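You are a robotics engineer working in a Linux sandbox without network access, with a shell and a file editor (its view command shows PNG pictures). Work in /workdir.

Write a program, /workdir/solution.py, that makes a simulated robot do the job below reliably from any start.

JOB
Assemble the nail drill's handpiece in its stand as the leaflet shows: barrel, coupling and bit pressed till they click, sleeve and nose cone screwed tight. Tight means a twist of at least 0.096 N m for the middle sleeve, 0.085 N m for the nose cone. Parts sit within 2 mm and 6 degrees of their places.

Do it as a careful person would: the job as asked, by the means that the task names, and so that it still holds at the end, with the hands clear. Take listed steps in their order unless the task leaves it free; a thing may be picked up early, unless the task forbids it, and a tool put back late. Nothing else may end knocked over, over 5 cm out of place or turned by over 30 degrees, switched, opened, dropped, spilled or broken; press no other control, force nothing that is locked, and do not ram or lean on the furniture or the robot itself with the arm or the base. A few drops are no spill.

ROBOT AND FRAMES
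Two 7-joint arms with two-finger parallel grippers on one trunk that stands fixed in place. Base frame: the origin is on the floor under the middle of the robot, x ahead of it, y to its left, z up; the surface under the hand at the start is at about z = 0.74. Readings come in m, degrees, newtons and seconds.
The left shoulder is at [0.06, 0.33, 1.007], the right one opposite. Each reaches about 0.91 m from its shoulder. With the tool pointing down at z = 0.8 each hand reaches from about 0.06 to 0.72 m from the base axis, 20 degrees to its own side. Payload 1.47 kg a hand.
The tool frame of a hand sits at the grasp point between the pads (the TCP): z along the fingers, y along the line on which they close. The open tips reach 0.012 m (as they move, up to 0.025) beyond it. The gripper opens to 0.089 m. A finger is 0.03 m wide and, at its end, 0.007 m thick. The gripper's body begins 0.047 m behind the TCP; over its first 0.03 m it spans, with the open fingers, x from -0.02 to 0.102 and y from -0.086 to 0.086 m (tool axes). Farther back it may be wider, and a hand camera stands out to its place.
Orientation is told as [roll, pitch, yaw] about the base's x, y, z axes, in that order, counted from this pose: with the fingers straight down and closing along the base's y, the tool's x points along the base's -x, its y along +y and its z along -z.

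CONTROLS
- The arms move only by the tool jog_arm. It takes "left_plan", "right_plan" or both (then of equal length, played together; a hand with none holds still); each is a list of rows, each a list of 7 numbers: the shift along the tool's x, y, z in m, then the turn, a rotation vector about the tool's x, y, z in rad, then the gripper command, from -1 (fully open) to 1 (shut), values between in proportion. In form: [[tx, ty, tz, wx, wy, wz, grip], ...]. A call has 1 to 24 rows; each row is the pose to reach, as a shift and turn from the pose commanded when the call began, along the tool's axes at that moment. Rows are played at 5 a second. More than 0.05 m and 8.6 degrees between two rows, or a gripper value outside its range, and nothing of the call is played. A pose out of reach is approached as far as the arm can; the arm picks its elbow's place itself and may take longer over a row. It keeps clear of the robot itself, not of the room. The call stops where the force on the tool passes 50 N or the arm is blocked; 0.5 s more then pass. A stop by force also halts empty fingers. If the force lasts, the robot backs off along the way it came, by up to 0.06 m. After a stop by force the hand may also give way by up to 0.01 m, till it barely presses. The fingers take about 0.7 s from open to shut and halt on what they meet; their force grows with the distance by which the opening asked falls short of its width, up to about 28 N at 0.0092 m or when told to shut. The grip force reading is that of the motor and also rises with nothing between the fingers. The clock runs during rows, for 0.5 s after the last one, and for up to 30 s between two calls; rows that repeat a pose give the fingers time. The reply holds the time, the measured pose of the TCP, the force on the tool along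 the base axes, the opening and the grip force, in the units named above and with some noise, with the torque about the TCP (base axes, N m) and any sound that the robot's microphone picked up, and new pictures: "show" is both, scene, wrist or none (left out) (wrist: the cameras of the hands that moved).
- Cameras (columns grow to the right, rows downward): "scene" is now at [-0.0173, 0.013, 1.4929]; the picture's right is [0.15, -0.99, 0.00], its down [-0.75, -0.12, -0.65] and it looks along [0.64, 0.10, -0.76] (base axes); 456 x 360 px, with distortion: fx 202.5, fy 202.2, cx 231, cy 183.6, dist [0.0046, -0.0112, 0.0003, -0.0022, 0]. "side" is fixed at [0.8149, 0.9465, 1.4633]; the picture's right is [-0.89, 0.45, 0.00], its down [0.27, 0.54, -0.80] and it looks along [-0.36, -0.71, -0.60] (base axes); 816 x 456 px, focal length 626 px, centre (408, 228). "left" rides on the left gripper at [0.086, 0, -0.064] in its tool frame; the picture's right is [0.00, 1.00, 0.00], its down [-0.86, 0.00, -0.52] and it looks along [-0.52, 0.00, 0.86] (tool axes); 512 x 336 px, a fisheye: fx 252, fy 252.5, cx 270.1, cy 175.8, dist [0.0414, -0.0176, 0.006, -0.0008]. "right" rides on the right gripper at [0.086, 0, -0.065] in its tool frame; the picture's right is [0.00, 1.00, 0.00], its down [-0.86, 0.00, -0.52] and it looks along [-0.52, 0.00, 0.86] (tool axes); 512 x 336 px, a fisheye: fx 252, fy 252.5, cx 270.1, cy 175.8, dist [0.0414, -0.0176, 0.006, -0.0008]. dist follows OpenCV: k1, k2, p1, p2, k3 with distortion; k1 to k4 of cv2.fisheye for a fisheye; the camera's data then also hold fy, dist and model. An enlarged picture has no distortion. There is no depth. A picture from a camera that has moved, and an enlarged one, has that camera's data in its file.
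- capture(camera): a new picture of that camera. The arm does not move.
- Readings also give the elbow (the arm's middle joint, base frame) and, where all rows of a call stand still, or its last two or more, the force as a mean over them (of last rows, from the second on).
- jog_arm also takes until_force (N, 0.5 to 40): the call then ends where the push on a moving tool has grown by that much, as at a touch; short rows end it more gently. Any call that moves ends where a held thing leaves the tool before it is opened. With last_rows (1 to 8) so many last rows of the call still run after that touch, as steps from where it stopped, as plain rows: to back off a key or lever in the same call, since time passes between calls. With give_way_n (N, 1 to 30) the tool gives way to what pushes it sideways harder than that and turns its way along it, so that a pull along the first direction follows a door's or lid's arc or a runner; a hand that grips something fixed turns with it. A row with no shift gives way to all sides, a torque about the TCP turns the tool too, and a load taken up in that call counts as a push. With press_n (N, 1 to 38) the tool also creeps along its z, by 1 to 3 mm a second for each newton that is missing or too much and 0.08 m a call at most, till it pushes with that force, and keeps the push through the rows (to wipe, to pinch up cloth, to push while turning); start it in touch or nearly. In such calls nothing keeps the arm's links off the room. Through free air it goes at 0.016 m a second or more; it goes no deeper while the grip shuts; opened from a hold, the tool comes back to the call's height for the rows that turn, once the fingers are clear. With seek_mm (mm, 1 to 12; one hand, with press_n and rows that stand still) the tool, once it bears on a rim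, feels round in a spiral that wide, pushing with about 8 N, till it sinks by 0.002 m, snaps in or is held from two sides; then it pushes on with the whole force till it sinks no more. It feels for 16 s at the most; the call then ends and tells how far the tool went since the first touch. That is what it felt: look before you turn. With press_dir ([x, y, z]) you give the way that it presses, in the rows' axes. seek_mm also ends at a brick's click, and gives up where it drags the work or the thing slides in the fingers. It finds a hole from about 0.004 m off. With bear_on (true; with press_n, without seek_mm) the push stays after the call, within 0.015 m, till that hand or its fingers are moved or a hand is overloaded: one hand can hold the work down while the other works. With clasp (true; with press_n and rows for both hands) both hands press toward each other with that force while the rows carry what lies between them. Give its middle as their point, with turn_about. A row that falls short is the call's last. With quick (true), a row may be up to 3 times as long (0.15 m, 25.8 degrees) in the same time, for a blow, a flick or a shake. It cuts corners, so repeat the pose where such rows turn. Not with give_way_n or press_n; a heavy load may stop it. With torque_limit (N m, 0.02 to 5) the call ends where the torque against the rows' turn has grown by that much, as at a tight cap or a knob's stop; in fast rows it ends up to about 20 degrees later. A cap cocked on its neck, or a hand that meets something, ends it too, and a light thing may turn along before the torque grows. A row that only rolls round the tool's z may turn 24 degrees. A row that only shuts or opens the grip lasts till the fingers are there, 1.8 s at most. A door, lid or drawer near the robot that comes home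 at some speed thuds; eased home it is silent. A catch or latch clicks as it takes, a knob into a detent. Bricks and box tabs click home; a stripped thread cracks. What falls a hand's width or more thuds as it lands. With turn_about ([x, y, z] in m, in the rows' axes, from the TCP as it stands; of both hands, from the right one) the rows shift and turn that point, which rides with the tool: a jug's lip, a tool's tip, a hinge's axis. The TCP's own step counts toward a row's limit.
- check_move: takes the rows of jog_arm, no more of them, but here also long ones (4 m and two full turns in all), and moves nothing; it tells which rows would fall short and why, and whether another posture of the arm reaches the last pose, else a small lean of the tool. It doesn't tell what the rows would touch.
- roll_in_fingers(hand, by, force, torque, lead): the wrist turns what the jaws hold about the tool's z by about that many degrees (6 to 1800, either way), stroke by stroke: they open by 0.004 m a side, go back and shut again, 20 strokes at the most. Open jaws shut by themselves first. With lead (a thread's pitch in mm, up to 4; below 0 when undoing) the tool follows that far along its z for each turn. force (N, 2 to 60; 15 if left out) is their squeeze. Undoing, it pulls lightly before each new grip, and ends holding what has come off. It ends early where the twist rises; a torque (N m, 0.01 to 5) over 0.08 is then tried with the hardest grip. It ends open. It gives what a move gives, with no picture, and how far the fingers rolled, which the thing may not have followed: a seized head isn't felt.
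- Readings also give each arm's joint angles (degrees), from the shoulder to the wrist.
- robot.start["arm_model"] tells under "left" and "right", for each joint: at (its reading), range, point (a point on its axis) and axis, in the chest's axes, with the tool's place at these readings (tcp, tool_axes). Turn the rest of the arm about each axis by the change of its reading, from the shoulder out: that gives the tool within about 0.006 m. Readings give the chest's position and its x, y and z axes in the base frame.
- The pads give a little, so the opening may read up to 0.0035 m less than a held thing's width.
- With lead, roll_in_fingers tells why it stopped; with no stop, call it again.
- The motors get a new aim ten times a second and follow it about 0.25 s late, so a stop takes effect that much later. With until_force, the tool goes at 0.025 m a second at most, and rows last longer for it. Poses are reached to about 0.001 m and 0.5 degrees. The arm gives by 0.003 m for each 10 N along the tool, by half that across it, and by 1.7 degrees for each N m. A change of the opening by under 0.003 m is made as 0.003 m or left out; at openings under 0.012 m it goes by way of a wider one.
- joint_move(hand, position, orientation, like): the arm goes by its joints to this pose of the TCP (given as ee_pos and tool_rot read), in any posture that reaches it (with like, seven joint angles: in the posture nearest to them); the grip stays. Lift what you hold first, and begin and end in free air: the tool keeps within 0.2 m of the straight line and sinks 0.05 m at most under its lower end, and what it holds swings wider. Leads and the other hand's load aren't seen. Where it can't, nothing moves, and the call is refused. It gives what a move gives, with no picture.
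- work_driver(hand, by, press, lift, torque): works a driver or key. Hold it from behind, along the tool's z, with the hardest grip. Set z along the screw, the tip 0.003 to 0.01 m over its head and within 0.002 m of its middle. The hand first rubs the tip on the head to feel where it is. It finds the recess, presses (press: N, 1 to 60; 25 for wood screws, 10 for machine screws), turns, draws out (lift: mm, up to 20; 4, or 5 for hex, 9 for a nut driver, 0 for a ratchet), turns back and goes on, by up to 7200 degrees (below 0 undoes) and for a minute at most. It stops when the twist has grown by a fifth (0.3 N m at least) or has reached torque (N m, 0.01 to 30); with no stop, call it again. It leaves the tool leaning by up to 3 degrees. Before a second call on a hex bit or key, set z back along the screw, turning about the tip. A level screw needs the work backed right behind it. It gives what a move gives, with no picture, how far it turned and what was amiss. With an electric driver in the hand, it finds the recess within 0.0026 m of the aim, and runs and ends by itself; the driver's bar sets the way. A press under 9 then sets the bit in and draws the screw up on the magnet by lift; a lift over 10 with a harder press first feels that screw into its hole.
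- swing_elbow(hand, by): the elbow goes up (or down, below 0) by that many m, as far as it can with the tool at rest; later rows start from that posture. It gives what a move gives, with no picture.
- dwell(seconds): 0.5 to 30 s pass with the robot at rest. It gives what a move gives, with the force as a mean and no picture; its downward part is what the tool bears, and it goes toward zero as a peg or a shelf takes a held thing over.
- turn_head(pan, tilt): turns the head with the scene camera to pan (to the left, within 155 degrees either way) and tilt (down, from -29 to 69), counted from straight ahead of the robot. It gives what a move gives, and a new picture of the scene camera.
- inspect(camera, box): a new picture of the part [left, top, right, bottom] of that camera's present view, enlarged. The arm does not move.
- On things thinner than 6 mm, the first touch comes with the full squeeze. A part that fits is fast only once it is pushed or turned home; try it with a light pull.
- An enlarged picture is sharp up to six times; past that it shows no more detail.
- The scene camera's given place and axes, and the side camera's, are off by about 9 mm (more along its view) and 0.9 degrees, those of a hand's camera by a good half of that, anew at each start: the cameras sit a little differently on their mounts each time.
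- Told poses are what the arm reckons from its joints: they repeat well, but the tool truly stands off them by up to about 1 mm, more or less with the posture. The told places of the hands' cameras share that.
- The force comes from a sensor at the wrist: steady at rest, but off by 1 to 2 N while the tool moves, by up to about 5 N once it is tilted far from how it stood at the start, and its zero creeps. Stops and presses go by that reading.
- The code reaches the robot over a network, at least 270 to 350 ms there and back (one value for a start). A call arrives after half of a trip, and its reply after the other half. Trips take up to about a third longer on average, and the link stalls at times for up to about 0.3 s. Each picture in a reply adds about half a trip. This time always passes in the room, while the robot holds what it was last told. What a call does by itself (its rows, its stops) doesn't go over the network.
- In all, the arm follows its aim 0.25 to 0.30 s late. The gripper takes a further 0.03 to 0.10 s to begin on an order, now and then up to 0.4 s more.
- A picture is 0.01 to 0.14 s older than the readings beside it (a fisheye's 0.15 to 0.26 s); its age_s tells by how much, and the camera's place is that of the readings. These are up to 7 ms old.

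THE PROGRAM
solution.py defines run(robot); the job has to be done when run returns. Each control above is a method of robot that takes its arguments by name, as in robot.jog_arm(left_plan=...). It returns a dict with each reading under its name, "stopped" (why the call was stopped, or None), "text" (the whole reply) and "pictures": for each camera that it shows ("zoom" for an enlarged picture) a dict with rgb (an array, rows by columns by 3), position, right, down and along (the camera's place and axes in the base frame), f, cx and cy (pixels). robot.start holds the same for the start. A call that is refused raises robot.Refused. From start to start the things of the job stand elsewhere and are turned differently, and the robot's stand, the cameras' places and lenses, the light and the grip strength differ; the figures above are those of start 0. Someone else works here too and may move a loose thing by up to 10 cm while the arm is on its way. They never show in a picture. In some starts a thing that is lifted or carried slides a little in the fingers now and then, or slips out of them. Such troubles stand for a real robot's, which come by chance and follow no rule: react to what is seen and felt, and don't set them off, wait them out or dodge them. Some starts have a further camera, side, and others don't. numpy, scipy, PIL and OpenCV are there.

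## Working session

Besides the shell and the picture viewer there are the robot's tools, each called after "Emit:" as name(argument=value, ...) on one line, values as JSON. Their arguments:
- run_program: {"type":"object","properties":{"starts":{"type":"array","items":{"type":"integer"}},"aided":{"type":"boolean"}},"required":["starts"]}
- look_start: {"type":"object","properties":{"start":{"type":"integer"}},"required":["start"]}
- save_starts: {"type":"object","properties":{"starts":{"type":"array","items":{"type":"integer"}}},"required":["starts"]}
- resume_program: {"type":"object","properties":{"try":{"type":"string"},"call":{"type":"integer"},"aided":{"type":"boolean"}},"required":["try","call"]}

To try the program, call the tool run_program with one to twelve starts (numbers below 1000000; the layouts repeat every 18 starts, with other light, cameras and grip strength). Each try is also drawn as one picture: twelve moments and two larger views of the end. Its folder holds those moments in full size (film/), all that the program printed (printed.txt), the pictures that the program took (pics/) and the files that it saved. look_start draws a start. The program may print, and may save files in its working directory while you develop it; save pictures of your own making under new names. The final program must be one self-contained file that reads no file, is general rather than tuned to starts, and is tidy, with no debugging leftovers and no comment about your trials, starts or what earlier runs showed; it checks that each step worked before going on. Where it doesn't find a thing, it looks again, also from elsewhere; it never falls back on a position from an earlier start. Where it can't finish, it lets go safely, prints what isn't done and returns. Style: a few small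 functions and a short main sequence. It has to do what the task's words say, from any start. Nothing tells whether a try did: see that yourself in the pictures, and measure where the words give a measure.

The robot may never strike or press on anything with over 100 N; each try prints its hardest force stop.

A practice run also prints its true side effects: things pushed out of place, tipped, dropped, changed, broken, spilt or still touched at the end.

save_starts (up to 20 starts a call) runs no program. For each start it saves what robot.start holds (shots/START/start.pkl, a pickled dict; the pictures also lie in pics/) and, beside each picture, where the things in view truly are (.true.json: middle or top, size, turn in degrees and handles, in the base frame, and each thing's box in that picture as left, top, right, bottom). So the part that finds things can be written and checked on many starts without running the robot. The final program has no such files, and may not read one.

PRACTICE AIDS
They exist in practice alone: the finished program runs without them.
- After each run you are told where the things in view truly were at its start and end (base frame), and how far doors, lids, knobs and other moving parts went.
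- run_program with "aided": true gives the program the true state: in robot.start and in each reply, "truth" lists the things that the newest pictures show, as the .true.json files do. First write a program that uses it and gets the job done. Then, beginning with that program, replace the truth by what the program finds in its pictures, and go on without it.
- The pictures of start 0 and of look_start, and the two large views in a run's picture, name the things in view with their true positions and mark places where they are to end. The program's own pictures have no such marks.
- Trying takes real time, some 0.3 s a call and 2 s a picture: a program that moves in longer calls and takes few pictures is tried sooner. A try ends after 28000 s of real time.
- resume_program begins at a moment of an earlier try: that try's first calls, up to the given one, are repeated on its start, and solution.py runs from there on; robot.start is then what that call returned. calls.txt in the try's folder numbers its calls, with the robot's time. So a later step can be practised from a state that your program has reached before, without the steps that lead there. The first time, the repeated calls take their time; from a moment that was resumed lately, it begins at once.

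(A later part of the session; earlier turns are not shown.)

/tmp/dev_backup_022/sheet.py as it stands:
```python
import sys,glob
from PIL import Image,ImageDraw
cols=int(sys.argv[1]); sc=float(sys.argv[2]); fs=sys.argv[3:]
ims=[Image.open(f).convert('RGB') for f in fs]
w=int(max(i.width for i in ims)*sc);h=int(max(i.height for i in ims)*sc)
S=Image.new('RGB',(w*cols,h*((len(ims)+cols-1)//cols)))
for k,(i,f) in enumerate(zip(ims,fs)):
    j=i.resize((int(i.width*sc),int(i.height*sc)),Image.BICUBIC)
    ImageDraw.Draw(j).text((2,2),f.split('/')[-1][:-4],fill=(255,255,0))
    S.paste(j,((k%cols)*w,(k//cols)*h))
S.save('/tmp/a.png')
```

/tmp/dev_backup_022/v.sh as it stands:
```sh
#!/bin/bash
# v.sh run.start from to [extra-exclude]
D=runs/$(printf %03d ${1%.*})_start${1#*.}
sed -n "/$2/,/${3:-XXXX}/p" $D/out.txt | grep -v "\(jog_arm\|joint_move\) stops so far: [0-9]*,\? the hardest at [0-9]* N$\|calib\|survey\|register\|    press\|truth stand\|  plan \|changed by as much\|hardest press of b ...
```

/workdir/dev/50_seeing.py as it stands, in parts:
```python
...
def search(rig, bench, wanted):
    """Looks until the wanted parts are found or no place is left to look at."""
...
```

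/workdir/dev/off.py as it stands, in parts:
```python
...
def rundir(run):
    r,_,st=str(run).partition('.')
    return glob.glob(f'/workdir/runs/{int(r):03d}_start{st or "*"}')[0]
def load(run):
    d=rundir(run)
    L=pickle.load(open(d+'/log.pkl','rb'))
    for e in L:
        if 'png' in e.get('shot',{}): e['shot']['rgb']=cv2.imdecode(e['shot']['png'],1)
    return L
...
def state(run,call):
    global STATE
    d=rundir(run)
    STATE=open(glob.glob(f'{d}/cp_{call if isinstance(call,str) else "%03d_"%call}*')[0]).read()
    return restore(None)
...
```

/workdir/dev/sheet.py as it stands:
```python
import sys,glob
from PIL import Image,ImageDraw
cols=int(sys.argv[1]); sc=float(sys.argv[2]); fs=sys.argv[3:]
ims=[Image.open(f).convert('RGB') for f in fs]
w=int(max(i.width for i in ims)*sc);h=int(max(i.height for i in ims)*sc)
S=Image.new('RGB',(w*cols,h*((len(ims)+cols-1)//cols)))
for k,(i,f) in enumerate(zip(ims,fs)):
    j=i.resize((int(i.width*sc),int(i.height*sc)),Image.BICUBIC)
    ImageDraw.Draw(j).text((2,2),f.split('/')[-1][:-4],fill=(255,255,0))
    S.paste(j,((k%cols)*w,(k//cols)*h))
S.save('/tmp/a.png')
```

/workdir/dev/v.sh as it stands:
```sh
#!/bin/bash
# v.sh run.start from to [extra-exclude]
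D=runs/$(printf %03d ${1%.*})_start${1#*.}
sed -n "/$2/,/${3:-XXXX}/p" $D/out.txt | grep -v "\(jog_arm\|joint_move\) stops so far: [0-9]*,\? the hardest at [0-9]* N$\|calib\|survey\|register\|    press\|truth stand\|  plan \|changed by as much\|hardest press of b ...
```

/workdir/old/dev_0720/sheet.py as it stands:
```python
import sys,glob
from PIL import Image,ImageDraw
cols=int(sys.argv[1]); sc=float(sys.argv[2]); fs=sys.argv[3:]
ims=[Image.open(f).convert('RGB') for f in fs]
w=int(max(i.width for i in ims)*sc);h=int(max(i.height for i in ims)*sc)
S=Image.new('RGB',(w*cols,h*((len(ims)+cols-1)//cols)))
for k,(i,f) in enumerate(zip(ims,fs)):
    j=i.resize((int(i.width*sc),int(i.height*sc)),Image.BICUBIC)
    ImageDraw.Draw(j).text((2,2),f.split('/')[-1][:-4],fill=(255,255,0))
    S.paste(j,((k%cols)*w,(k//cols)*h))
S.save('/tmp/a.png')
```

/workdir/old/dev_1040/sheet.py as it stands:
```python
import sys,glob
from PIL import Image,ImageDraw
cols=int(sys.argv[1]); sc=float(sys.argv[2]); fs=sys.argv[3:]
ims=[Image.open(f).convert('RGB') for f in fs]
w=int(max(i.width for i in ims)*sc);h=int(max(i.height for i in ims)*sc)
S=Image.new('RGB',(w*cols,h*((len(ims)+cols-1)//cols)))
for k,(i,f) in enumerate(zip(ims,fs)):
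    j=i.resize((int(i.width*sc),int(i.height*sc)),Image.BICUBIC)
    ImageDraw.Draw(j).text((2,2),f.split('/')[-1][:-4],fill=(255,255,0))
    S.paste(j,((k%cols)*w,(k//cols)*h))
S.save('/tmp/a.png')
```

View /workdir/runs/024_start5/film.png

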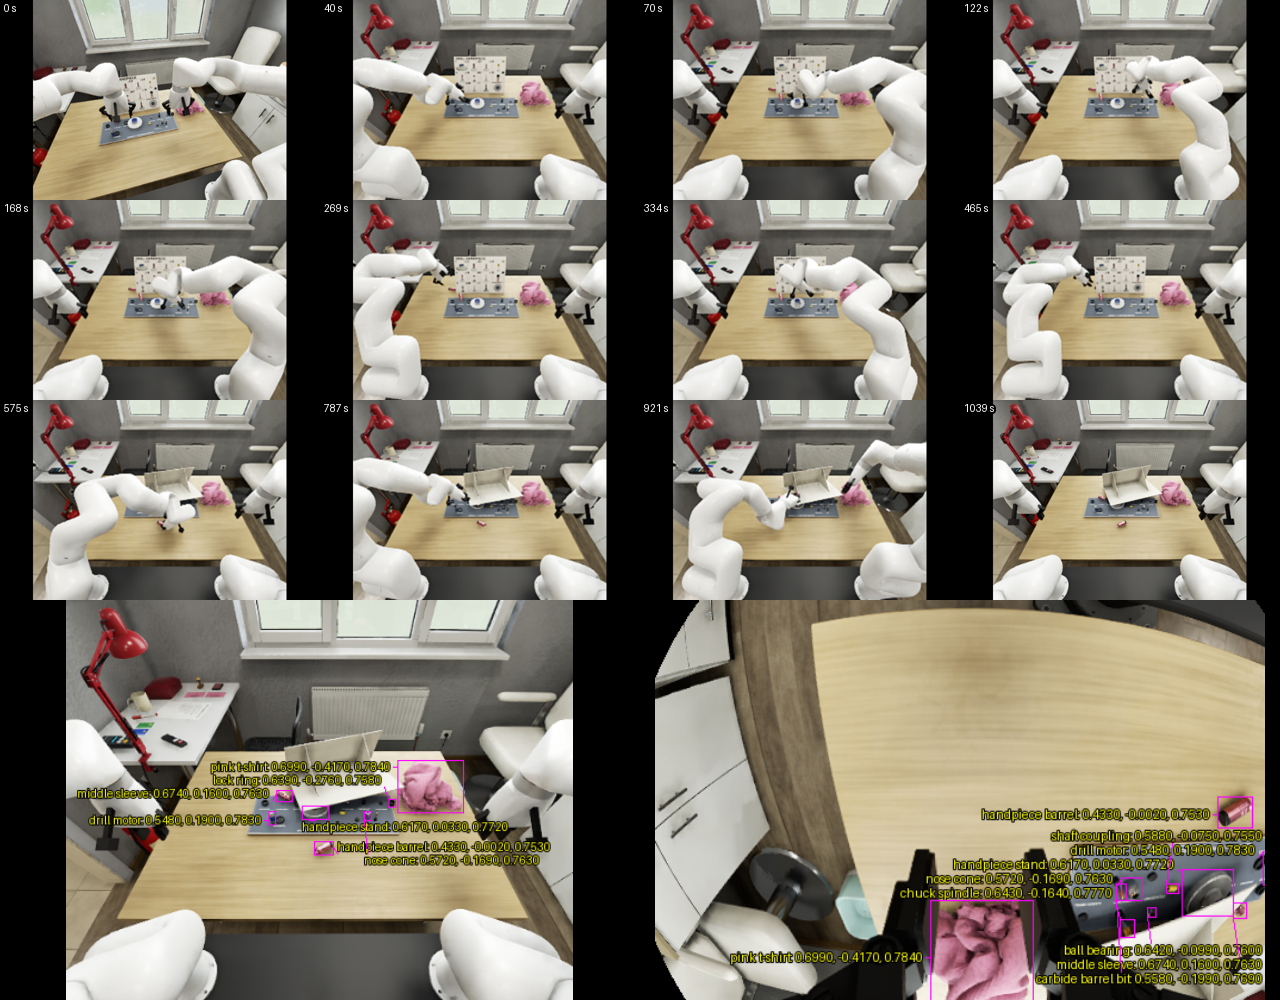

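```bash
cd /workdir; sed -n '128,180p' runs/024_start5/calls.txt | cut -c1-110; sed -n '/#157/,/#180/p' runs/024_start5/out.txt | cut -c1-250; python3 - <<'EOF'
exec(open('/workdir/dev/off.py').read())
rig,b,_=state('24.5','*searched'); print(b.leaflet, b.board)
import json
for t in json.load(open(glob.glob('/workdir/shots/5/**/*.true.json',recursive=True)[0])) :
    print(t if not isinstance(t,dict) or t['name']=='leaflet' else '')
for j in pickle.load(open(rundir('24.5')+'/jogs.pkl','rb')):
    if 128<=j[1]<=176: print(j[0],j[1],j[3][:3,3],'->',j[5][:3,3],j[5][:3,2],j[8],np.degrees(j[9]).round())
EOF
```

```text
128 376.5 s inspect
129 379.1 s jog_arm
130 381.8 s jog_arm
131 383.2 s jog_arm
132 385.5 s jog_arm
133 387.1 s jog_arm
134 388.5 s jog_arm
135 390.8 s jog_arm
136 392.5 s joint_move
137 394.4 s jog_arm
138 394.7 s inspect
139 404.7 s jog_arm
140 409.5 s joint_move
141 410.8 s jog_arm
142 411.1 s inspect
143 414.9 s joint_move
144 415.2 s inspect
145 417.8 s joint_move
146 418.1 s inspect
147 427.3 s jog_arm
148 430.3 s joint_move
149 431.5 s jog_arm
150 431.8 s inspect
151 435.6 s jog_arm
152 439.3 s joint_move
153 440.4 s jog_arm
154 440.7 s inspect
155 449.3 s jog_arm
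156 451.9 s joint_move
157 453.1 s jog_arm
158 453.4 s inspect
159 459.2 s jog_arm
160 460.6 s jog_arm
161 462.8 s joint_move
162 465.0 s jog_arm
163 465.3 s inspect
164 468.5 s jog_arm
165 471.1 s jog_arm
166 472.5 s jog_arm
167 474.8 s jog_arm
168 476.2 s jog_arm
169 478.0 s jog_arm
170 479.7 s joint_move
171 481.6 s jog_arm
172 487.0 s jog_arm
173 488.5 s jog_arm
174 490.6 s jog_arm
175 493.1 s joint_move
176 495.4 s joint_move
177 497.9 s joint_move
178 500.3 s joint_move
179 500.6 s inspect
180 511.2 s joint_move
 919     #157 found barrel 0.47 alt 0.34 flip 0.18 err 2.9 tilt 90/89 [0.804, 0.21, 0.754] [-0.22, -0.98, -0.0]
 920   plan left 0 inf
 921   plan right 0 inf
 922   plan left 6 8.1929
 923   plan right 6 inf
 923   grasp left 0.03 [[0.558, -0.788, 0.259], [-0.012, 0.016, -0.006]] staged
 929   last look 0.7412 [-1.3118, 1.1836, 1.2584] 0.6476
 932   at grasp [-0.2698, -0.0899, 0.1834] [0.6, 0.7, 0.3] None
 934   closed 0.0256 27.7 [0.0, 1.2, 1.2]
 937   lifted 0.0256 [0.0, 0.5, -0.1]
 958   #171 jog_arm stopped in row 22 (left hand): the force on the tool changed by as much as was asked; the commanded pose now lies on the row's line, as far along as the tool got
 958   put down [-0.7204, -1.21, 0.491] [1.1, 0.8, 0.9]
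 978   examine right [0.4316, -0.0006, 0.7553] barrel 0.5449
 987     #180 found barrel 0.59 alt 0.20 flip 0.26 err 0.6 tilt 90/91 [0.432, -0.003, 0.753] [-1.0, 0.01, -0.01]
[[ 0.9999 -0.0101  0.      0.7557]
 [ 0.0101  0.9999  0.      0.011 ]
 [ 0.      0.      1.      0.7403]
 [ 0.      0.      0.      1.    ]] [[ 1.     -0.0006  0.      0.5923]
 [ 0.0006  1.      0.      0.0004]
 [ 0.      0.      1.      0.7493]
 [ 0.      0.      0.      1.    ]]
time_s
things
left 129 [0.7492 0.2574 0.8257] -> [0.7651 0.2538 0.7944] [ 0.4841 -0.0818 -0.8712] [0.4 0.8 0. ] [  4.  44.   3.  96.   2.  11. -97.]
left 130 [0.7651 0.2538 0.7944] -> [0.7763 0.252  0.7721] [ 0.4842 -0.0895 -0.8704] [0.4 0.9 0.5] [  3.  48.   3.  92.   2.  11. -97.]
left 132 [0.7763 0.2521 0.7723] -> [0.7766 0.252  0.7972] [ 0.4827 -0.0893 -0.8712] [ 0.6  0.7 -0.3] [  3.  45.   3.  92.   1.  13. -97.]
left 134 [0.7766 0.252  0.8374] -> [0.757  0.2518 0.9266] [ 0.4827 -0.0893 -0.8712] [0.2 0.8 0.1] [  2.  29.   4.  96.   1.  26. -95.]
left 136 [0.7248 0.2618 0.9268] -> [0.7451 0.262  0.8675] [ 0.3687  0.0838 -0.9258] [ 0.4  0.7 -0.2] [  2.  35.   6.  92. -19.  33. -59.]
left 138 [0.7451 0.262  0.8675] -> [0.7452 0.2611 0.8979] [ 0.3671  0.0835 -0.9264] [0.5 0.9 0.1] [  2.  33.   6.  91. -18.  37. -60.]
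left 140 [0.7735 0.2839 0.8996] -> [0.774  0.2841 0.8604] [ 0.2866 -0.4969 -0.8192] [0.5 0.4 0.3] [-8. 46.  6. 76. 37. 48. 93.]
left 146 [0.671  0.2406 0.8691] -> [0.6711 0.2403 0.9015] [ 0.1164 -0.3579 -0.9265] [0.1 0.5 0.2] [-5. 27.  9. 96. 22. 52.  9.]
left 148 [0.638  0.1832 0.901 ] -> [0.6382 0.1843 0.8611] [ 0.499   0.2858 -0.8181] [0.5 1.  0.4] [ 35.  22. -17. 116. -48.  27. -90.]
left 150 [0.6382 0.1843 0.8611] -> [0.6378 0.1836 0.9003] [ 0.4986  0.2835 -0.8192] [ 0.6  1.5 -0.3] [ 34.  17. -15. 115. -44.  32. -95.]
left 152 [0.7633 0.2653 0.9009] -> [0.7639 0.2649 0.8728] [ 0.2792 -0.2474 -0.9278] [0.9 0.3 1.4] [-1. 41.  4. 81. 16. 43. 41.]
left 154 [0.7639 0.2649 0.8728] -> [0.7632 0.2649 0.8955] [ 0.2745 -0.2455 -0.9297] [0.  0.4 0.4] [-1. 39.  4. 80. 16. 46. 42.]
left 156 [0.7497 0.2419 0.8993] -> [0.7508 0.2429 0.8589] [ 0.4967 -0.2926 -0.8171] [0.  0.4 0.5] [  6.  35.   0.  98.  44.  19. 117.]
left 159 [0.7506 0.2433 0.8587] -> [0.7305 0.2424 0.9175] [ 0.4976 -0.2911 -0.8171] [0.2 0.9 0.5] [  9.  26.  -4. 103.  40.  24. 123.]
left 161 [0.7698 0.2661 0.9182] -> [0.7898 0.2673 0.8286] [ 0.2574 -0.3212 -0.9114] [-0.2  0.5  0.3] [-4. 51.  6. 70. 20. 45. 63.]
left 163 [0.7898 0.2673 0.8286] -> [0.7977 0.2561 0.796 ] [ 0.2574 -0.3212 -0.9114] [0.1 0.3 0.5] [-2. 56.  6. 67. 20. 43. 63.]
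left 164 [0.7977 0.2561 0.796 ] -> [0.804  0.2481 0.774 ] [ 0.2587 -0.3279 -0.9086] [0.6 0.7 0.3] [-2. 60.  7. 64. 20. 42. 63.]
left 166 [0.8041 0.2486 0.7742] -> [0.8041 0.248  0.799 ] [ 0.2579 -0.3358 -0.9059] [-0.1  1.  -0.3] [-2. 58.  7. 64. 20. 44. 64.]
left 167 [0.8041 0.248  0.799 ] -> [0.804  0.2475 0.8386] [ 0.2579 -0.3358 -0.9059] [ 0.   0.5 -0.1] [-2. 54.  6. 63. 19. 48. 65.]
left 168 [0.804  0.2475 0.8386] -> [0.7441 0.2478 0.9634] [ 0.2579 -0.3358 -0.9059] [0.7 1.1 0. ] [-3. 32.  6. 80. 20. 54. 67.]
left 170 [0.4086 0.0008 0.9633] -> [0.4709 0.0009 0.8149] [-0.2622 -0.0031 -0.965 ] [2.1 0.4 0.1] [ 28.  30.   8. 100.   6.  62.  33.]
left 171 [0.4709 0.0009 0.8149] -> [ 0.4682 -0.0009  0.774 ] [-0.2655  0.0049 -0.9641] [1.1 0.8 0.9] [ 29.  35.   8. 101.   5.  57.  32.]
left 173 [ 0.4672 -0.0001  0.7746] -> [ 0.4712 -0.0009  0.8384] [-0.2655  0.0049 -0.9641] [ 0.3  0.6 -0.2] [28. 29.  8. 98.  5. 66. 33.]
```

```bash
cd /workdir; W=150 dev/v.sh 24.14 "done motor" "done middle" "closed\|lifted" | head -90
```

```text
== checkpoint 217 done motor t 547.2
grasp left 0.021 [[0.157 -0.988 0.0] [-0.004 0.022 0.021]] direct
last look 0.594 [-0.445 0.202 -1.263] 1.126
TROUBLE the fingers missed the coupling
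truth coupling [0.707 0.156 0.746] yaw -46.0 tilt 90 [0.74 0.752]
examine left [0.707 0.155 0.754] coupling 0.650
#235 found coupling 0.57 alt 0.28 flip 0.52 err 0.9 tilt 90/90 [0.707 0.155 0.747] [0.7 -0.71 -0.01]
grasp left 0.021 [[0.157 -0.988 0.0] [-0.004 0.022 0.021]] direct
last look 0.591 [0.069 0.378 -1.019] 0.813
TROUBLE the fingers missed the coupling
truth coupling [0.707 0.156 0.746] yaw -46.0 tilt 90 [0.74 0.752]
examine left [0.707 0.155 0.754] coupling 0.655
#283 found coupling 0.54 alt 0.19 flip 0.51 err 1.2 tilt 90/90 [0.707 0.155 0.747] [0.7 -0.71 -0.01]
grasp left 0.021 [[0.156 -0.988 0.0] [-0.004 0.022 0.021]] direct
last look 0.604 [-0.347 0.982 -1.036] 0.968
at grasp [-0.245 -0.482 0.142] [0.6 -0.3 1.3] None
held [1.721 -0.758 0.372] tilt 0.867 score [0.39 0.39 0.39 0.39] off [1.311 -1.471]
poised [-0.141 0.257 96.9] [-2.3 1.9 0.6]
lowered to [0.620 -0.141 93.1] [-2.1 1.8 0.4]
truth coupling [0.61 0.105 0.855] yaw 109.0 tilt 1 [0.846 0.864]
wiggled to [0.486 -0.085 93.3] [-1.7 1.2 5.2]
truth coupling [0.609 0.105 0.855] yaw 108.0 tilt 1 [0.846 0.864]
lowered to [1.057 -0.230 92.2] [-1.9 1.0 2.1]
truth coupling [0.61 0.105 0.854] yaw 108.0 tilt 1 [0.845 0.863]
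held [-0.736 0.160 0.544] tilt 1.831 score [0.42 0.42 0.42 0.42] off [0.320 -0.070]
checked 92.8
truth coupling [0.609 0.105 0.854] yaw 108.0 tilt 1 [0.845 0.863]
measured [0.089 0.292 92.9] tilt 0.269 0.580
truth coupling [0.609 0.105 0.854] yaw 108.0 tilt 1 [0.845 0.863]
over left [-1.194 0.938 0.580] 0.329 -36.2
#346 jog_arm heard: snap
measured [-0.082 -0.681 84.8] tilt 1.600 0.541
truth coupling [0.609 0.106 0.848] yaw 108.0 tilt 1 [0.839 0.857]
TROUBLE the coupling is not home
truth coupling [0.609 0.106 0.848] yaw 108.0 tilt 1 [0.839 0.857]
over left [-2.431 1.821 1.060] 0.314 -6.1
measured [-0.361 -1.627 86.1] tilt 3.092 0.530
truth coupling [0.608 0.106 0.848] yaw 109.0 tilt 3 [0.839 0.857]
== checkpoint 382 done coupling t 876.0
grasp left 0.036 [[-0.021 -0.866 -0.5] [0.0 0.019 0.027]] direct
last look 0.385 [-0.091 -0.926 -0.693] 2.259
at grasp [0.564 0.333 0.390] [0.5 -0.3 1.2] None
held [-0.325 4.333 -0.688] tilt 6.342 score [0.28 0.29 0.29 0.3] off [0.573 3.758]
held [1.354 -2.028 -0.366] tilt 2.450 score [0.37 0.38 0.37 0.38] off [0.899 -1.955]
poised [-0.590 0.186 107.6] [-1.9 1.0 -0.3]
lowered to [0.936 -0.503 78.5] [-2.1 1.4 0.8]
truth middle sleeve [0.609 0.104 0.864] yaw 160.0 tilt 1 [0.83 0.897]
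wiggled to [0.572 1.184 71.1] [-0.5 3.4 2.1]
truth middle sleeve [0.609 0.105 0.856] yaw 160.0 tilt 1 [0.823 0.89]
held [-0.496 -1.047 0.323] tilt 0.600 score [0.4 0.4 0.4 0.4] off [-0.051 0.116]
checked 71.4
truth middle sleeve [0.609 0.105 0.856] yaw 160.0 tilt 1 [0.823 0.89]
measured [0.737 0.155 71.3] tilt 0.790 0.475
truth middle sleeve [0.608 0.105 0.856] yaw 159.0 tilt 1 [0.823 0.89]
over left [-2.440 0.971 0.874] 0.312 -6.1
#444 roll_in_fingers fingers rolled: 900.0 | strokes: 6
rolled [0.300 -1.575 -2.258] [-0.2 0.3 0.4]
#445 roll_in_fingers fingers rolled: 489.0 | strokes: 5 | stopped: the twist at the wrist rose to the torque asked for
rolled [1.500 -2.175 -3.458] [-0.3 0.2 0.2]
measured [0.009 -1.539 66.0] tilt 0.975 0.522
truth middle sleeve [0.609 0.103 0.852] yaw 166.0 tilt 1 [0.819 0.885]
== checkpoint 449 done middle sleeve t 1105.7
```

```bash
cd /workdir; W=150 dev/v.sh 24.14 "done motor" "done middle" | sed -n 2,14p;  sed -n '/#283/,/#382/p' runs/024_start14/out.txt | grep "press\|over\|truth stand" | sed -E 's/([0-9]\.[0-9]{2})[0-9]+/\1/g' | cut -c1-120| head -50; W=150 dev/v.sh 24.14 "done middle" "XXXX" "closed\|lifted" | head -70
```

```text
grasp left 0.021 [[0.157 -0.988 0.0] [-0.004 0.022 0.021]] direct
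last look 0.594 [-0.445 0.202 -1.263] 1.126
closed 0.020 0.1 [0.0 0.6 1.4]
TROUBLE the fingers missed the coupling
truth coupling [0.707 0.156 0.746] yaw -46.0 tilt 90 [0.74 0.752]
examine left [0.707 0.155 0.754] coupling 0.650
#235 found coupling 0.57 alt 0.28 flip 0.52 err 0.9 tilt 90/90 [0.707 0.155 0.747] [0.7 -0.71 -0.01]
grasp left 0.021 [[0.157 -0.988 0.0] [-0.004 0.022 0.021]] direct
last look 0.591 [0.069 0.378 -1.019] 0.813
closed 0.020 0.0 [0.0 -0.1 0.8]
TROUBLE the fingers missed the coupling
truth coupling [0.707 0.156 0.746] yaw -46.0 tilt 90 [0.74 0.752]
examine left [0.707 0.155 0.754] coupling 0.655
1304    truth stand [0.61, 0.10, 0.77] yaw -108.0 tilt 0 [0.74, 0.79]
1318   over left [-1.19, 0.93, 0.58] 0.32 -36.2
1320     press [0.05, -0.14, 4.17] [0.0, -0.2, 0.2]
1321     press [-0.04, -0.44, 0.47] [-0.3, -0.3, 0.2]
1323     press [0.45, -0.24, -1.22] [-0.9, 0.4, 3.0]
1326     press [1.25, -0.34, -1.22] [-1.5, 0.1, 8.3]
1329     press [1.55, -0.44, -1.32] [-2.0, 0.5, 12.0]
1332     press [1.75, -0.54, -1.52] [-2.0, 0.8, 15.3]
1335     press [1.95, -0.54, -2.62] [-2.9, 1.6, 19.7]
1337     press [2.35, -0.54, -3.02] [-3.7, 1.3, 23.0]
1341     press [2.15, -0.74, -3.92] [-2.9, 1.1, 26.6]
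1344     press [2.05, -0.84, -8.12] [-1.8, 1.0, 24.9]
1352    truth stand [0.61, 0.10, 0.77] yaw -108.0 tilt 0 [0.74, 0.79]
1363   over left [-2.43, 1.82, 1.06] 0.31 -6.1
1365     press [0.39, 0.87, 3.63] [0.1, -0.2, 0.3]
1366     press [0.59, 0.27, 0.53] [-0.1, 0.4, 0.1]
1369     press [1.09, -0.22, 0.33] [-0.4, 0.1, 4.1]
1372     press [1.99, -0.42, 0.13] [-1.2, -0.1, 9.3]
1375     press [2.39, -0.72, -0.06] [-2.1, 0.7, 13.2]
1379     press [2.39, -0.82, 0.13] [-2.6, 1.5, 17.1]
1382     press [2.59, -0.92, 0.03] [-3.1, 1.1, 22.0]
1385     press [2.69, -0.92, -0.06] [-3.2, 1.6, 25.7]
1388     press [2.89, -0.92, -0.16] [-3.9, 1.5, 30.8]
1391     press [2.79, -0.92, -0.26] [-3.3, 1.8, 34.5]
1395     press [2.79, -0.92, -0.36] [-3.7, 1.3, 36.8]
1397     press [2.69, -0.82, -0.36] [-2.7, 1.0, 37.7]
1400     press [2.69, -0.72, -0.56] [-1.9, 1.1, 38.5]
1403     press [2.59, -0.72, -0.56] [-2.4, 1.2, 39.7]
1406     press [2.19, -0.52, -0.66] [-1.0, 0.5, 40.4]
1408     press [1.79, -0.52, -0.86] [-1.3, 0.5, 41.7]
1411     press [1.79, -0.52, -0.86] [-1.9, 1.0, 43.2]
1424    truth stand [0.61, 0.10, 0.77] yaw -108.0 tilt 0 [0.74, 0.79]
1576    truth stand [0.61, 0.10, 0.77] yaw -108.0 tilt 0 [0.74, 0.79]
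1592   over left [-2.44, 0.97, 0.87] 0.31 -6.1
1760    truth stand [0.60, 0.10, 0.77] yaw -108.0 tilt 0 [0.74, 0.79]
2161    truth stand [0.61, 0.10, 0.77] yaw -108.0 tilt 0 [0.74, 0.79]
2173   over left [-3.61, 5.15, 0.54] 0.38 -6.3
2175     press [-0.52, -0.26, 3.83] [-0.8, -0.3, 0.2]
2176     press [0.07, -0.56, 0.93] [-0.7, -0.1, 0.1]
2178     press [0.07, -0.86, -0.46] [-1.3, 0.1, 3.6]
2181     press [0.07, -0.86, -0.46] [-1.2, 0.6, 7.1]
2185     press [0.67, -0.86, -0.66] [-2.4, 0.4, 12.3]
2188     press [0.97, -0.86, -0.66] [-2.4, 0.7, 15.9]
2191     press [1.27, -0.96, -0.76] [-3.1, 1.3, 20.6]
2194     press [0.87, -0.76, -0.86] [-2.2, 0.9, 24.1]
2197     press [1.27, -0.86, -0.86] [-3.7, 1.4, 29.1]
2200     press [1.37, -0.86, -1.06] [-3.6, 1.6, 32.8]
2203     press [1.27, -0.86, -1.06] [-3.0, 1.9, 34.8]
2206     press [0.87, -0.56, -1.06] [-2.8, 1.6, 36.6]
2209     press [0.87, -0.36, -1.06] [-2.3, 1.8, 39.0]
== checkpoint 449 done middle sleeve t 1105.7
grasp left 0.023 [[0.0 0.0 -1.0] [0.0 -0.0 0.028]] direct
last look 0.591 [-2.430 0.294 0.236] 0.815
at grasp [-0.098 0.142 0.319] [0.2 -0.2 0.3] None
held [0.969 -0.426 0.358] tilt 1.118 score [0.23 0.23 0.23 0.23] off [0.796 0.101]
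poised [-0.354 0.192 135.2] [-0.4 -0.2 0.7]
lowered to [0.546 0.095 132.8] [-0.5 0.2 0.8]
truth bearing [0.611 0.104 0.889] yaw -144.0 tilt 1 [0.885 0.893]
wiggled to [0.650 -0.638 132.1] [-0.2 0.7 4.9]
truth bearing [0.611 0.104 0.889] yaw -144.0 tilt 1 [0.884 0.893]
lowered to [2.656 -1.110 131.6] [-2.1 1.2 14.5]
truth bearing [0.613 0.103 0.888] yaw -144.0 tilt 1 [0.884 0.892]
held [-1.088 -2.563 3.462] tilt 3.646 score [0.27 0.31 0.32 0.32] off [-0.841 -3.168]
checked 135.2
truth bearing [0.61 0.104 0.888] yaw -144.0 tilt 1 [0.884 0.892]
held [0.573 -0.507 0.853] tilt 4.460 score [0.38 0.37 0.28 0.28] off [-0.168 -3.676]
poised [-0.000 0.202 136.9] [1.0 0.3 12.8]
lowered to [-0.511 0.101 136.7] [-0.1 -0.1 1.5]
truth bearing [0.61 0.107 0.889] yaw -145.0 tilt 2 [0.885 0.893]
wiggled to [1.590 -0.639 135.9] [-1.7 1.1 17.0]
truth bearing [0.612 0.107 0.889] yaw -148.0 tilt 6 [0.884 0.894]
held [-1.048 0.005 1.663] tilt 1.044 score [0.5 0.56 0.55 0.55] off [-1.231 -0.734]
poised [0.267 -0.168 136.6] [-1.3 0.3 20.0]
lowered to [0.652 -0.849 136.8] [-0.6 -0.2 1.4]
truth bearing [0.612 0.107 0.889] yaw -151.0 tilt 8 [0.884 0.894]
wiggled to [5.074 -3.007 136.5] [-3.0 0.9 24.4]
truth bearing [0.616 0.105 0.889] yaw -151.0 tilt 7 [0.884 0.894]
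held [3.285 -1.122 -0.687] tilt 0.458 score [0.39 0.4 0.4 0.37] off [7.926 -3.903]
held [-0.545 -0.718 -5.005] tilt 1.774 score [0.27 0.29 0.28 0.21] off [-0.883 -0.985]
held [-0.072 -1.171 -0.698] tilt 3.124 score [0.24 0.21 0.17 0.17] off [-2.467 0.737]
poised [-0.521 0.079 134.9] [0.2 0.0 0.0]
lowered to [0.050 -0.460 130.8] [0.3 -1.0 4.6]
truth bearing [0.608 0.11 0.89] yaw -151.0 tilt 12 [0.885 0.895]
lowered to [1.888 -2.738 130.2] [-0.7 -1.3 14.1]
truth bearing [0.61 0.108 0.889] yaw -151.0 tilt 12 [0.884 0.895]
held [-1.023 -0.273 1.448] tilt 3.703 score [0.18 0.24 0.27 0.26] off [-1.479 -0.229]
checked 132.5
truth bearing [0.608 0.11 0.89] yaw -151.0 tilt 13 [0.885 0.896]
lowered to [1.617 -2.664 131.5] [-2.4 0.1 18.4]
truth bearing [0.611 0.108 0.889] yaw -151.0 tilt 12 [0.884 0.895]
held [-0.687 1.832 -0.164] tilt 3.604 score [0.29 0.24 0.23 0.21] off [-2.166 1.102]
checked 131.9
truth bearing [0.608 0.11 0.89] yaw -151.0 tilt 13 [0.885 0.896]
lowered to [1.406 -1.135 131.1] [-2.9 0.8 21.2]
truth bearing [0.611 0.108 0.889] yaw -151.0 tilt 12 [0.884 0.895]
held [0.015 -0.361 0.039] tilt 2.770 score [0.28 0.24 0.26 0.22] off [-1.951 0.641]
checked 132.0
truth bearing [0.608 0.11 0.89] yaw -151.0 tilt 13 [0.885 0.896]
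measured [-1.036 2.783 132.9] tilt 0.819 0.540
truth bearing [0.607 0.11 0.889] yaw -152.0 tilt 0 [0.885 0.893]
over left [-3.614 5.158 0.546] 0.385 -6.3
#607 jog_arm heard: thud
measured [-0.631 0.363 132.6] tilt 2.344 0.241
truth bearing [0.596 0.14 0.774] yaw -136.0 tilt 90 [0.764 0.783]
measured [0.021 0.045 126.0] tilt 0.713 0.426
truth bearing [0.596 0.14 0.774] yaw -136.0 tilt 90 [0.764 0.783]
TROUBLE the bearing is not home
truth bearing [0.596 0.14 0.774] yaw -136.0 tilt 90 [0.764 0.783]
over left [-3.889 2.481 -0.342] 0.132 -6.0
TROUBLE the bearing was not made out from above
truth bearing [0.596 0.14 0.774] yaw -136.0 tilt 90 [0.764 0.783]
over left [-4.065 1.234 -0.232] 0.138 23.9
TROUBLE the bearing was not made out from above
truth bearing [0.596 0.14 0.774] yaw -136.0 tilt 90 [0.764 0.783]
loosen 0.130 [5.168 0.214 1.206] [-0.086 -0.195 -0.976]
examine left [0.507 0.040 0.757] nose cone 0.227
#681 found nose cone 0.14 alt 0.13 flip 0.11 err 74.6 tilt 73/0 [0.487 0.027 0.761] [-0.96 0.02 0.28]
examine right [0.612 -0.062 0.757] bearing 0.282
#690 found nose cone 0.12 alt 0.08 flip 0.06 err 126.2 tilt 2/0 [0.638 -0.068 0.769] [-0.02 0.04 1.0]
examine left [0.612 0.000 0.757] bearing 0.249
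```

```bash
cd /workdir; grep "at grasp" runs/024_start14/out.txt | sed -n 3,4p | cut -c1-200; ls runs/024_start14/ | grep bearing | head -20;  sed -n '/done middle/,$p' runs/024_start14/out.txt | grep "register\|held" | sed -E 's/([0-9]\.[0-9]{2})[0-9]+/\1/g' | cut -c1-140| head -12
```

```text
1023   at grasp [-0.0131, -0.4192, -7.7036] [0.0, 0.6, 1.4] stopped in row 9 (left hand): the force on the tool changed by as much as was asked; the commanded pose now lies on the row's line, as far a
1062   at grasp [0.1442, -0.1674, -5.9079] [0.0, -0.1, 0.8] stopped in row 9 (left hand): the force on the tool changed by as much as was asked; the commanded pose now lies on the row's line, as far a
d_1043_pick_bearing.jpg
d_454_pick_bearing.jpg
d_469_insert_bearing.jpg
d_485_insert_bearing.jpg
d_491_insert_bearing.jpg
d_506_insert_bearing.jpg
d_523_insert_bearing.jpg
d_529_insert_bearing.jpg
d_537_insert_bearing.jpg
d_556_insert_bearing.jpg
d_566_insert_bearing.jpg
d_576_insert_bearing.jpg
d_579_measure_bearing.jpg
d_587_over_bearing.jpg
d_610_measure_bearing.jpg
d_613_measure_bearing.jpg
d_620_over_bearing.jpg
d_669_over_bearing.jpg
1789     register middle sleeve 0.37 [-0.71, -2.53, -0.08] 0.98 from 164 -7
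1797     register middle sleeve 0.38 [-0.28, 0.17, -0.96] 0.17 from -90 -10
1797   held [0.96, -0.42, 0.35] tilt 1.11 score [0.23, 0.23, 0.23, 0.23] off [0.79, 0.10]
1829     register middle sleeve 0.46 [0.72, 0.14, -0.83] 0.80 from -90 -10
1844     register middle sleeve 0.32 [-0.49, -1.68, -0.37] 1.18 from 164 1
1844   held [-1.08, -2.56, 3.46] tilt 3.64 score [0.27, 0.31, 0.32, 0.32] off [-0.84, -3.16]
1849     register middle sleeve 0.36 [-0.31, -1.07, -0.54] 0.59 from 164 1
1856     register middle sleeve 0.46 [0.21, 0.11, -0.69] 0.32 from -91 -10
1857   held [0.57, -0.50, 0.85] tilt 4.46 score [0.38, 0.37, 0.28, 0.28] off [-0.16, -3.67]
1892     register middle sleeve 0.46 [1.43, 0.11, -0.75] 0.94 from -91 -10
1910     register middle sleeve 0.31 [-0.26, -0.90, -0.14] 0.55 from 164 1
1910   held [-1.04, 0.00, 1.66] tilt 1.04 score [0.5, 0.56, 0.55, 0.55] off [-1.23, -0.73]
```

```bash
cd /workdir; rm -f /tmp/a.png; python3 dev/sheet.py 1 1.0 runs/024_start14/d_469_insert_bearing.jpg runs/024_start14/d_485_insert_bearing.jpg runs/024_start14/d_506_insert_bearing.jpg
```

```text
(no output)
```

View /tmp/a.png

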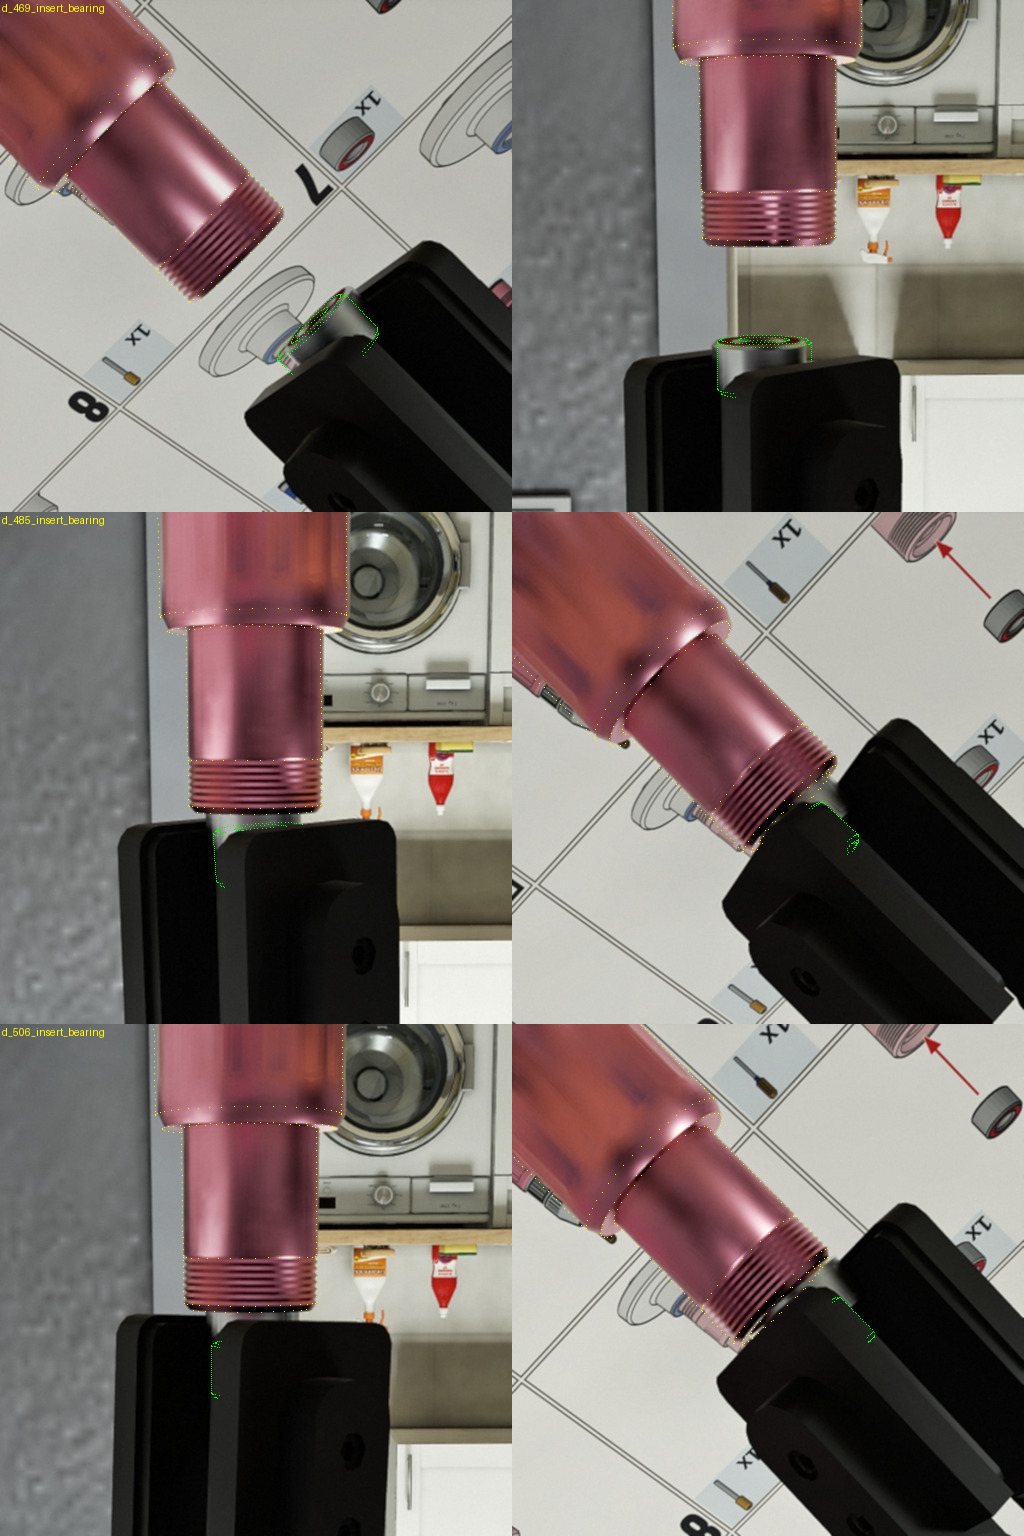

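```bash
cd /workdir; cat > /tmp/chk.py <<'EOF'
import glob,re
L={'barrel':60,'motor':69,'coupling':18,'middle sleeve':66,'bearing':8,'spindle':56,'lock ring':18,'nose cone':29,'bit':40}
for d in sorted(glob.glob('/workdir/runs/02[0-4]_start*')):
    lines=open(d+'/out.txt').read().split('\n'); last=None; held=None
    for i,l in enumerate(lines):
        m=re.search(r'(lowered|wiggled) to \[(.*?)\] \[(.*?)\]',l)
        if m: last=(float(m[2].split(',')[2]),float(m[3].split(',')[2]))
        m=re.search(r'held \[(.*?)\] tilt (\S+) score \[(.*?)\]',l)
        if m: held=([round(float(x),1) for x in m[1].split(',')],round(float(m[2]),1),max(map(float,m[3].split(','))))
        m=re.search(r'checked (\S+)',l)
        if m:
            t=re.search(r'truth (.*?) \[(.*?)\] yaw \S+ tilt (\d+)',lines[i+1])
            if t and t[1] in('bearing',): print(d[-11:].strip('s/'),t[1],'reck %.1f F %.0f'%last,'obs %.1f'%float(m[1]),'true %.1f'%(float(t[2].split(',')[2])*1e3-752-L[t[1]]/2),'tilt',t[3],held)
EOF
python3 /tmp/chk.py
```

```text
022_start10 bearing reck 132.2 F 4 obs 132.6 true 132.0 tilt 0 ([-0.4, 0.2, 0.4], 1.0, 0.33)
022_start10 bearing reck 132.1 F 3 obs 132.4 true 132.0 tilt 1 ([0.0, -0.5, 0.3], 0.8, 0.27)
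022_start10 bearing reck 132.2 F 4 obs 117.5 true 132.0 tilt 1 ([3.5, -0.9, -14.7], 1.9, 0.31)
022_start2 bearing reck 131.6 F 4 obs 132.7 true 132.0 tilt 7 ([0.6, 0.1, 1.1], 3.1, 0.27)
022_start2 bearing reck 132.2 F 4 obs 118.5 true 133.0 tilt 3 ([-3.2, -1.9, -13.7], 0.7, 0.35)
022_start6 bearing reck 131.5 F 5 obs 120.0 true 132.0 tilt 3 ([2.2, -3.5, -11.5], 0.1, 0.34)
022_start7 bearing reck 132.6 F 4 obs 132.7 true 133.0 tilt 0 ([0.0, 0.2, 0.0], 0.6, 0.37)
022_start7 bearing reck 132.5 F 3 obs 132.5 true 132.0 tilt 1 ([-2.4, 0.6, 0.0], 1.2, 0.35)
022_start7 bearing reck 132.5 F 4 obs 132.5 true 132.0 tilt 1 ([-2.9, -0.1, -0.0], 1.8, 0.35)
022_start7 bearing reck 131.3 F 3 obs 118.0 true 132.0 tilt 3 ([2.3, 1.7, -13.3], 0.9, 0.22)
022_start8 bearing reck 131.8 F 4 obs 118.7 true 132.0 tilt 0 ([2.9, -0.3, -13.1], 6.0, 0.36)
022_start9 bearing reck 131.7 F 5 obs 118.5 true 132.0 tilt 0 ([-3.4, -2.1, -13.2], 0.3, 0.29)
024_start1 bearing reck 129.9 F 11 obs 130.7 true 131.0 tilt 1 ([1.8, -0.9, 0.5], 1.8, 0.34)
024_start11 bearing reck 131.5 F 14 obs 124.8 true 132.0 tilt 3 ([-1.3, 1.6, -6.7], 2.7, 0.25)
024_start12 bearing reck 130.6 F 13 obs 131.2 true 131.0 tilt 4 ([0.2, -0.5, 0.7], 3.7, 0.31)
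024_start13 bearing reck 131.7 F 14 obs 131.9 true 132.0 tilt 1 ([0.2, 0.1, 0.3], 0.8, 0.27)
024_start13 bearing reck 131.6 F 15 obs 131.9 true 132.0 tilt 1 ([-0.9, -0.0, 0.4], 0.8, 0.21)
024_start13 bearing reck 129.7 F 20 obs 130.7 true 131.0 tilt 1 ([-2.1, -0.4, 0.8], 1.2, 0.4)
024_start14 bearing reck 131.7 F 14 obs 135.3 true 132.0 tilt 1 ([-1.1, -2.6, 3.5], 3.6, 0.32)
024_start14 bearing reck 130.3 F 14 obs 132.5 true 134.0 tilt 13 ([-1.0, -0.3, 1.4], 3.7, 0.27)
024_start14 bearing reck 131.5 F 18 obs 132.0 true 134.0 tilt 13 ([-0.7, 1.8, -0.2], 3.6, 0.29)
024_start14 bearing reck 131.1 F 21 obs 132.0 true 134.0 tilt 13 ([0.0, -0.4, 0.0], 2.8, 0.28)
024_start15 bearing reck 130.1 F 13 obs 130.5 true 131.0 tilt 1 ([-1.3, 1.5, 0.9], 1.2, 0.24)
024_start16 bearing reck 129.9 F 10 obs 130.2 true 130.0 tilt 1 ([-1.2, -0.4, 0.3], 0.3, 0.25)
024_start3 bearing reck 131.4 F 14 obs 119.1 true 132.0 tilt 1 ([-2.2, 0.2, -12.2], 0.4, 0.23)
024_start4 bearing reck 131.1 F 10 obs 131.4 true 132.0 tilt 1 ([-0.3, 0.7, 0.3], 0.8, 0.28)
024_start9 bearing reck 130.8 F 13 obs 130.2 true 131.0 tilt 1 ([3.5, 2.1, -0.4], 4.1, 0.35)
```

```bash
cd /workdir; sed -i "s/if t and t\[1\] in('bearing',): print(/if t and t[1]!='bearing' and (abs(last[0]-float(m[1]))>1.2 or abs(last[0]-(float(t[2].split(',')[2])*1e3-752-L[t[1]]\/2))>1.3): print(/" /tmp/chk.py; python3 /tmp/chk.py; cat runs/02[0-4]_start*/out.txt | grep -A1 "checked" | grep -o "truth [a-z ]*" | sort | uniq -c
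```

```text
022_start5 coupling reck 92.7 F 2 obs 93.7 true 94.0 tilt 2 ([0.4, 0.1, 1.2], 1.6, 0.45)
022_start5 coupling reck 92.5 F 2 obs 93.9 true 94.0 tilt 1 ([0.3, 0.8, 1.2], 1.0, 0.49)
022_start5 coupling reck 93.2 F 2 obs 94.9 true 95.0 tilt 1 ([-0.1, 0.2, 0.3], 1.2, 0.43)
022_start5 coupling reck 93.0 F 2 obs 94.8 true 95.0 tilt 2 ([0.3, 0.1, 0.6], 0.3, 0.42)
022_start5 coupling reck 93.1 F 2 obs 94.7 true 95.0 tilt 1 ([0.3, -0.1, 0.3], 0.2, 0.47)
022_start5 coupling reck 93.2 F 1 obs 94.4 true 94.0 tilt 1 ([0.1, 0.3, 0.8], 0.5, 0.44)
022_start5 coupling reck 93.8 F 2 obs 96.2 true 92.0 tilt 85 ([-1.2, -4.2, 2.2], 1.5, 0.32)
022_start6 nose cone reck 129.2 F 5 obs 129.3 true 130.5 tilt 0 ([-0.9, 1.3, 0.0], 3.9, 0.3)
024_start12 coupling reck 91.3 F 22 obs 91.8 true 93.0 tilt 1 ([-0.4, 0.0, 0.2], 1.1, 0.37)
024_start13 coupling reck 91.4 F 2 obs 93.1 true 93.0 tilt 1 ([-0.8, 0.8, 1.8], 0.6, 0.32)
024_start13 coupling reck 90.7 F 3 obs 91.5 true 92.0 tilt 1 ([-1.1, -1.4, 0.7], 1.2, 0.33)
024_start13 spindle reck 100.8 F 5 obs 103.2 true 103.0 tilt 1 ([-1.0, -1.5, 0.5], 3.3, 0.32)
024_start15 coupling reck 91.6 F -0 obs 92.5 true 93.0 tilt 1 ([0.5, -2.6, 1.0], 0.7, 0.44)
024_start4 coupling reck 91.5 F -2 obs 92.9 true 93.0 tilt 1 ([-1.5, 0.7, 1.5], 0.8, 0.4)
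     27 truth bearing 
     39 truth coupling 
     16 truth middle sleeve 
     15 truth nose cone 
      1 truth spindle 
```

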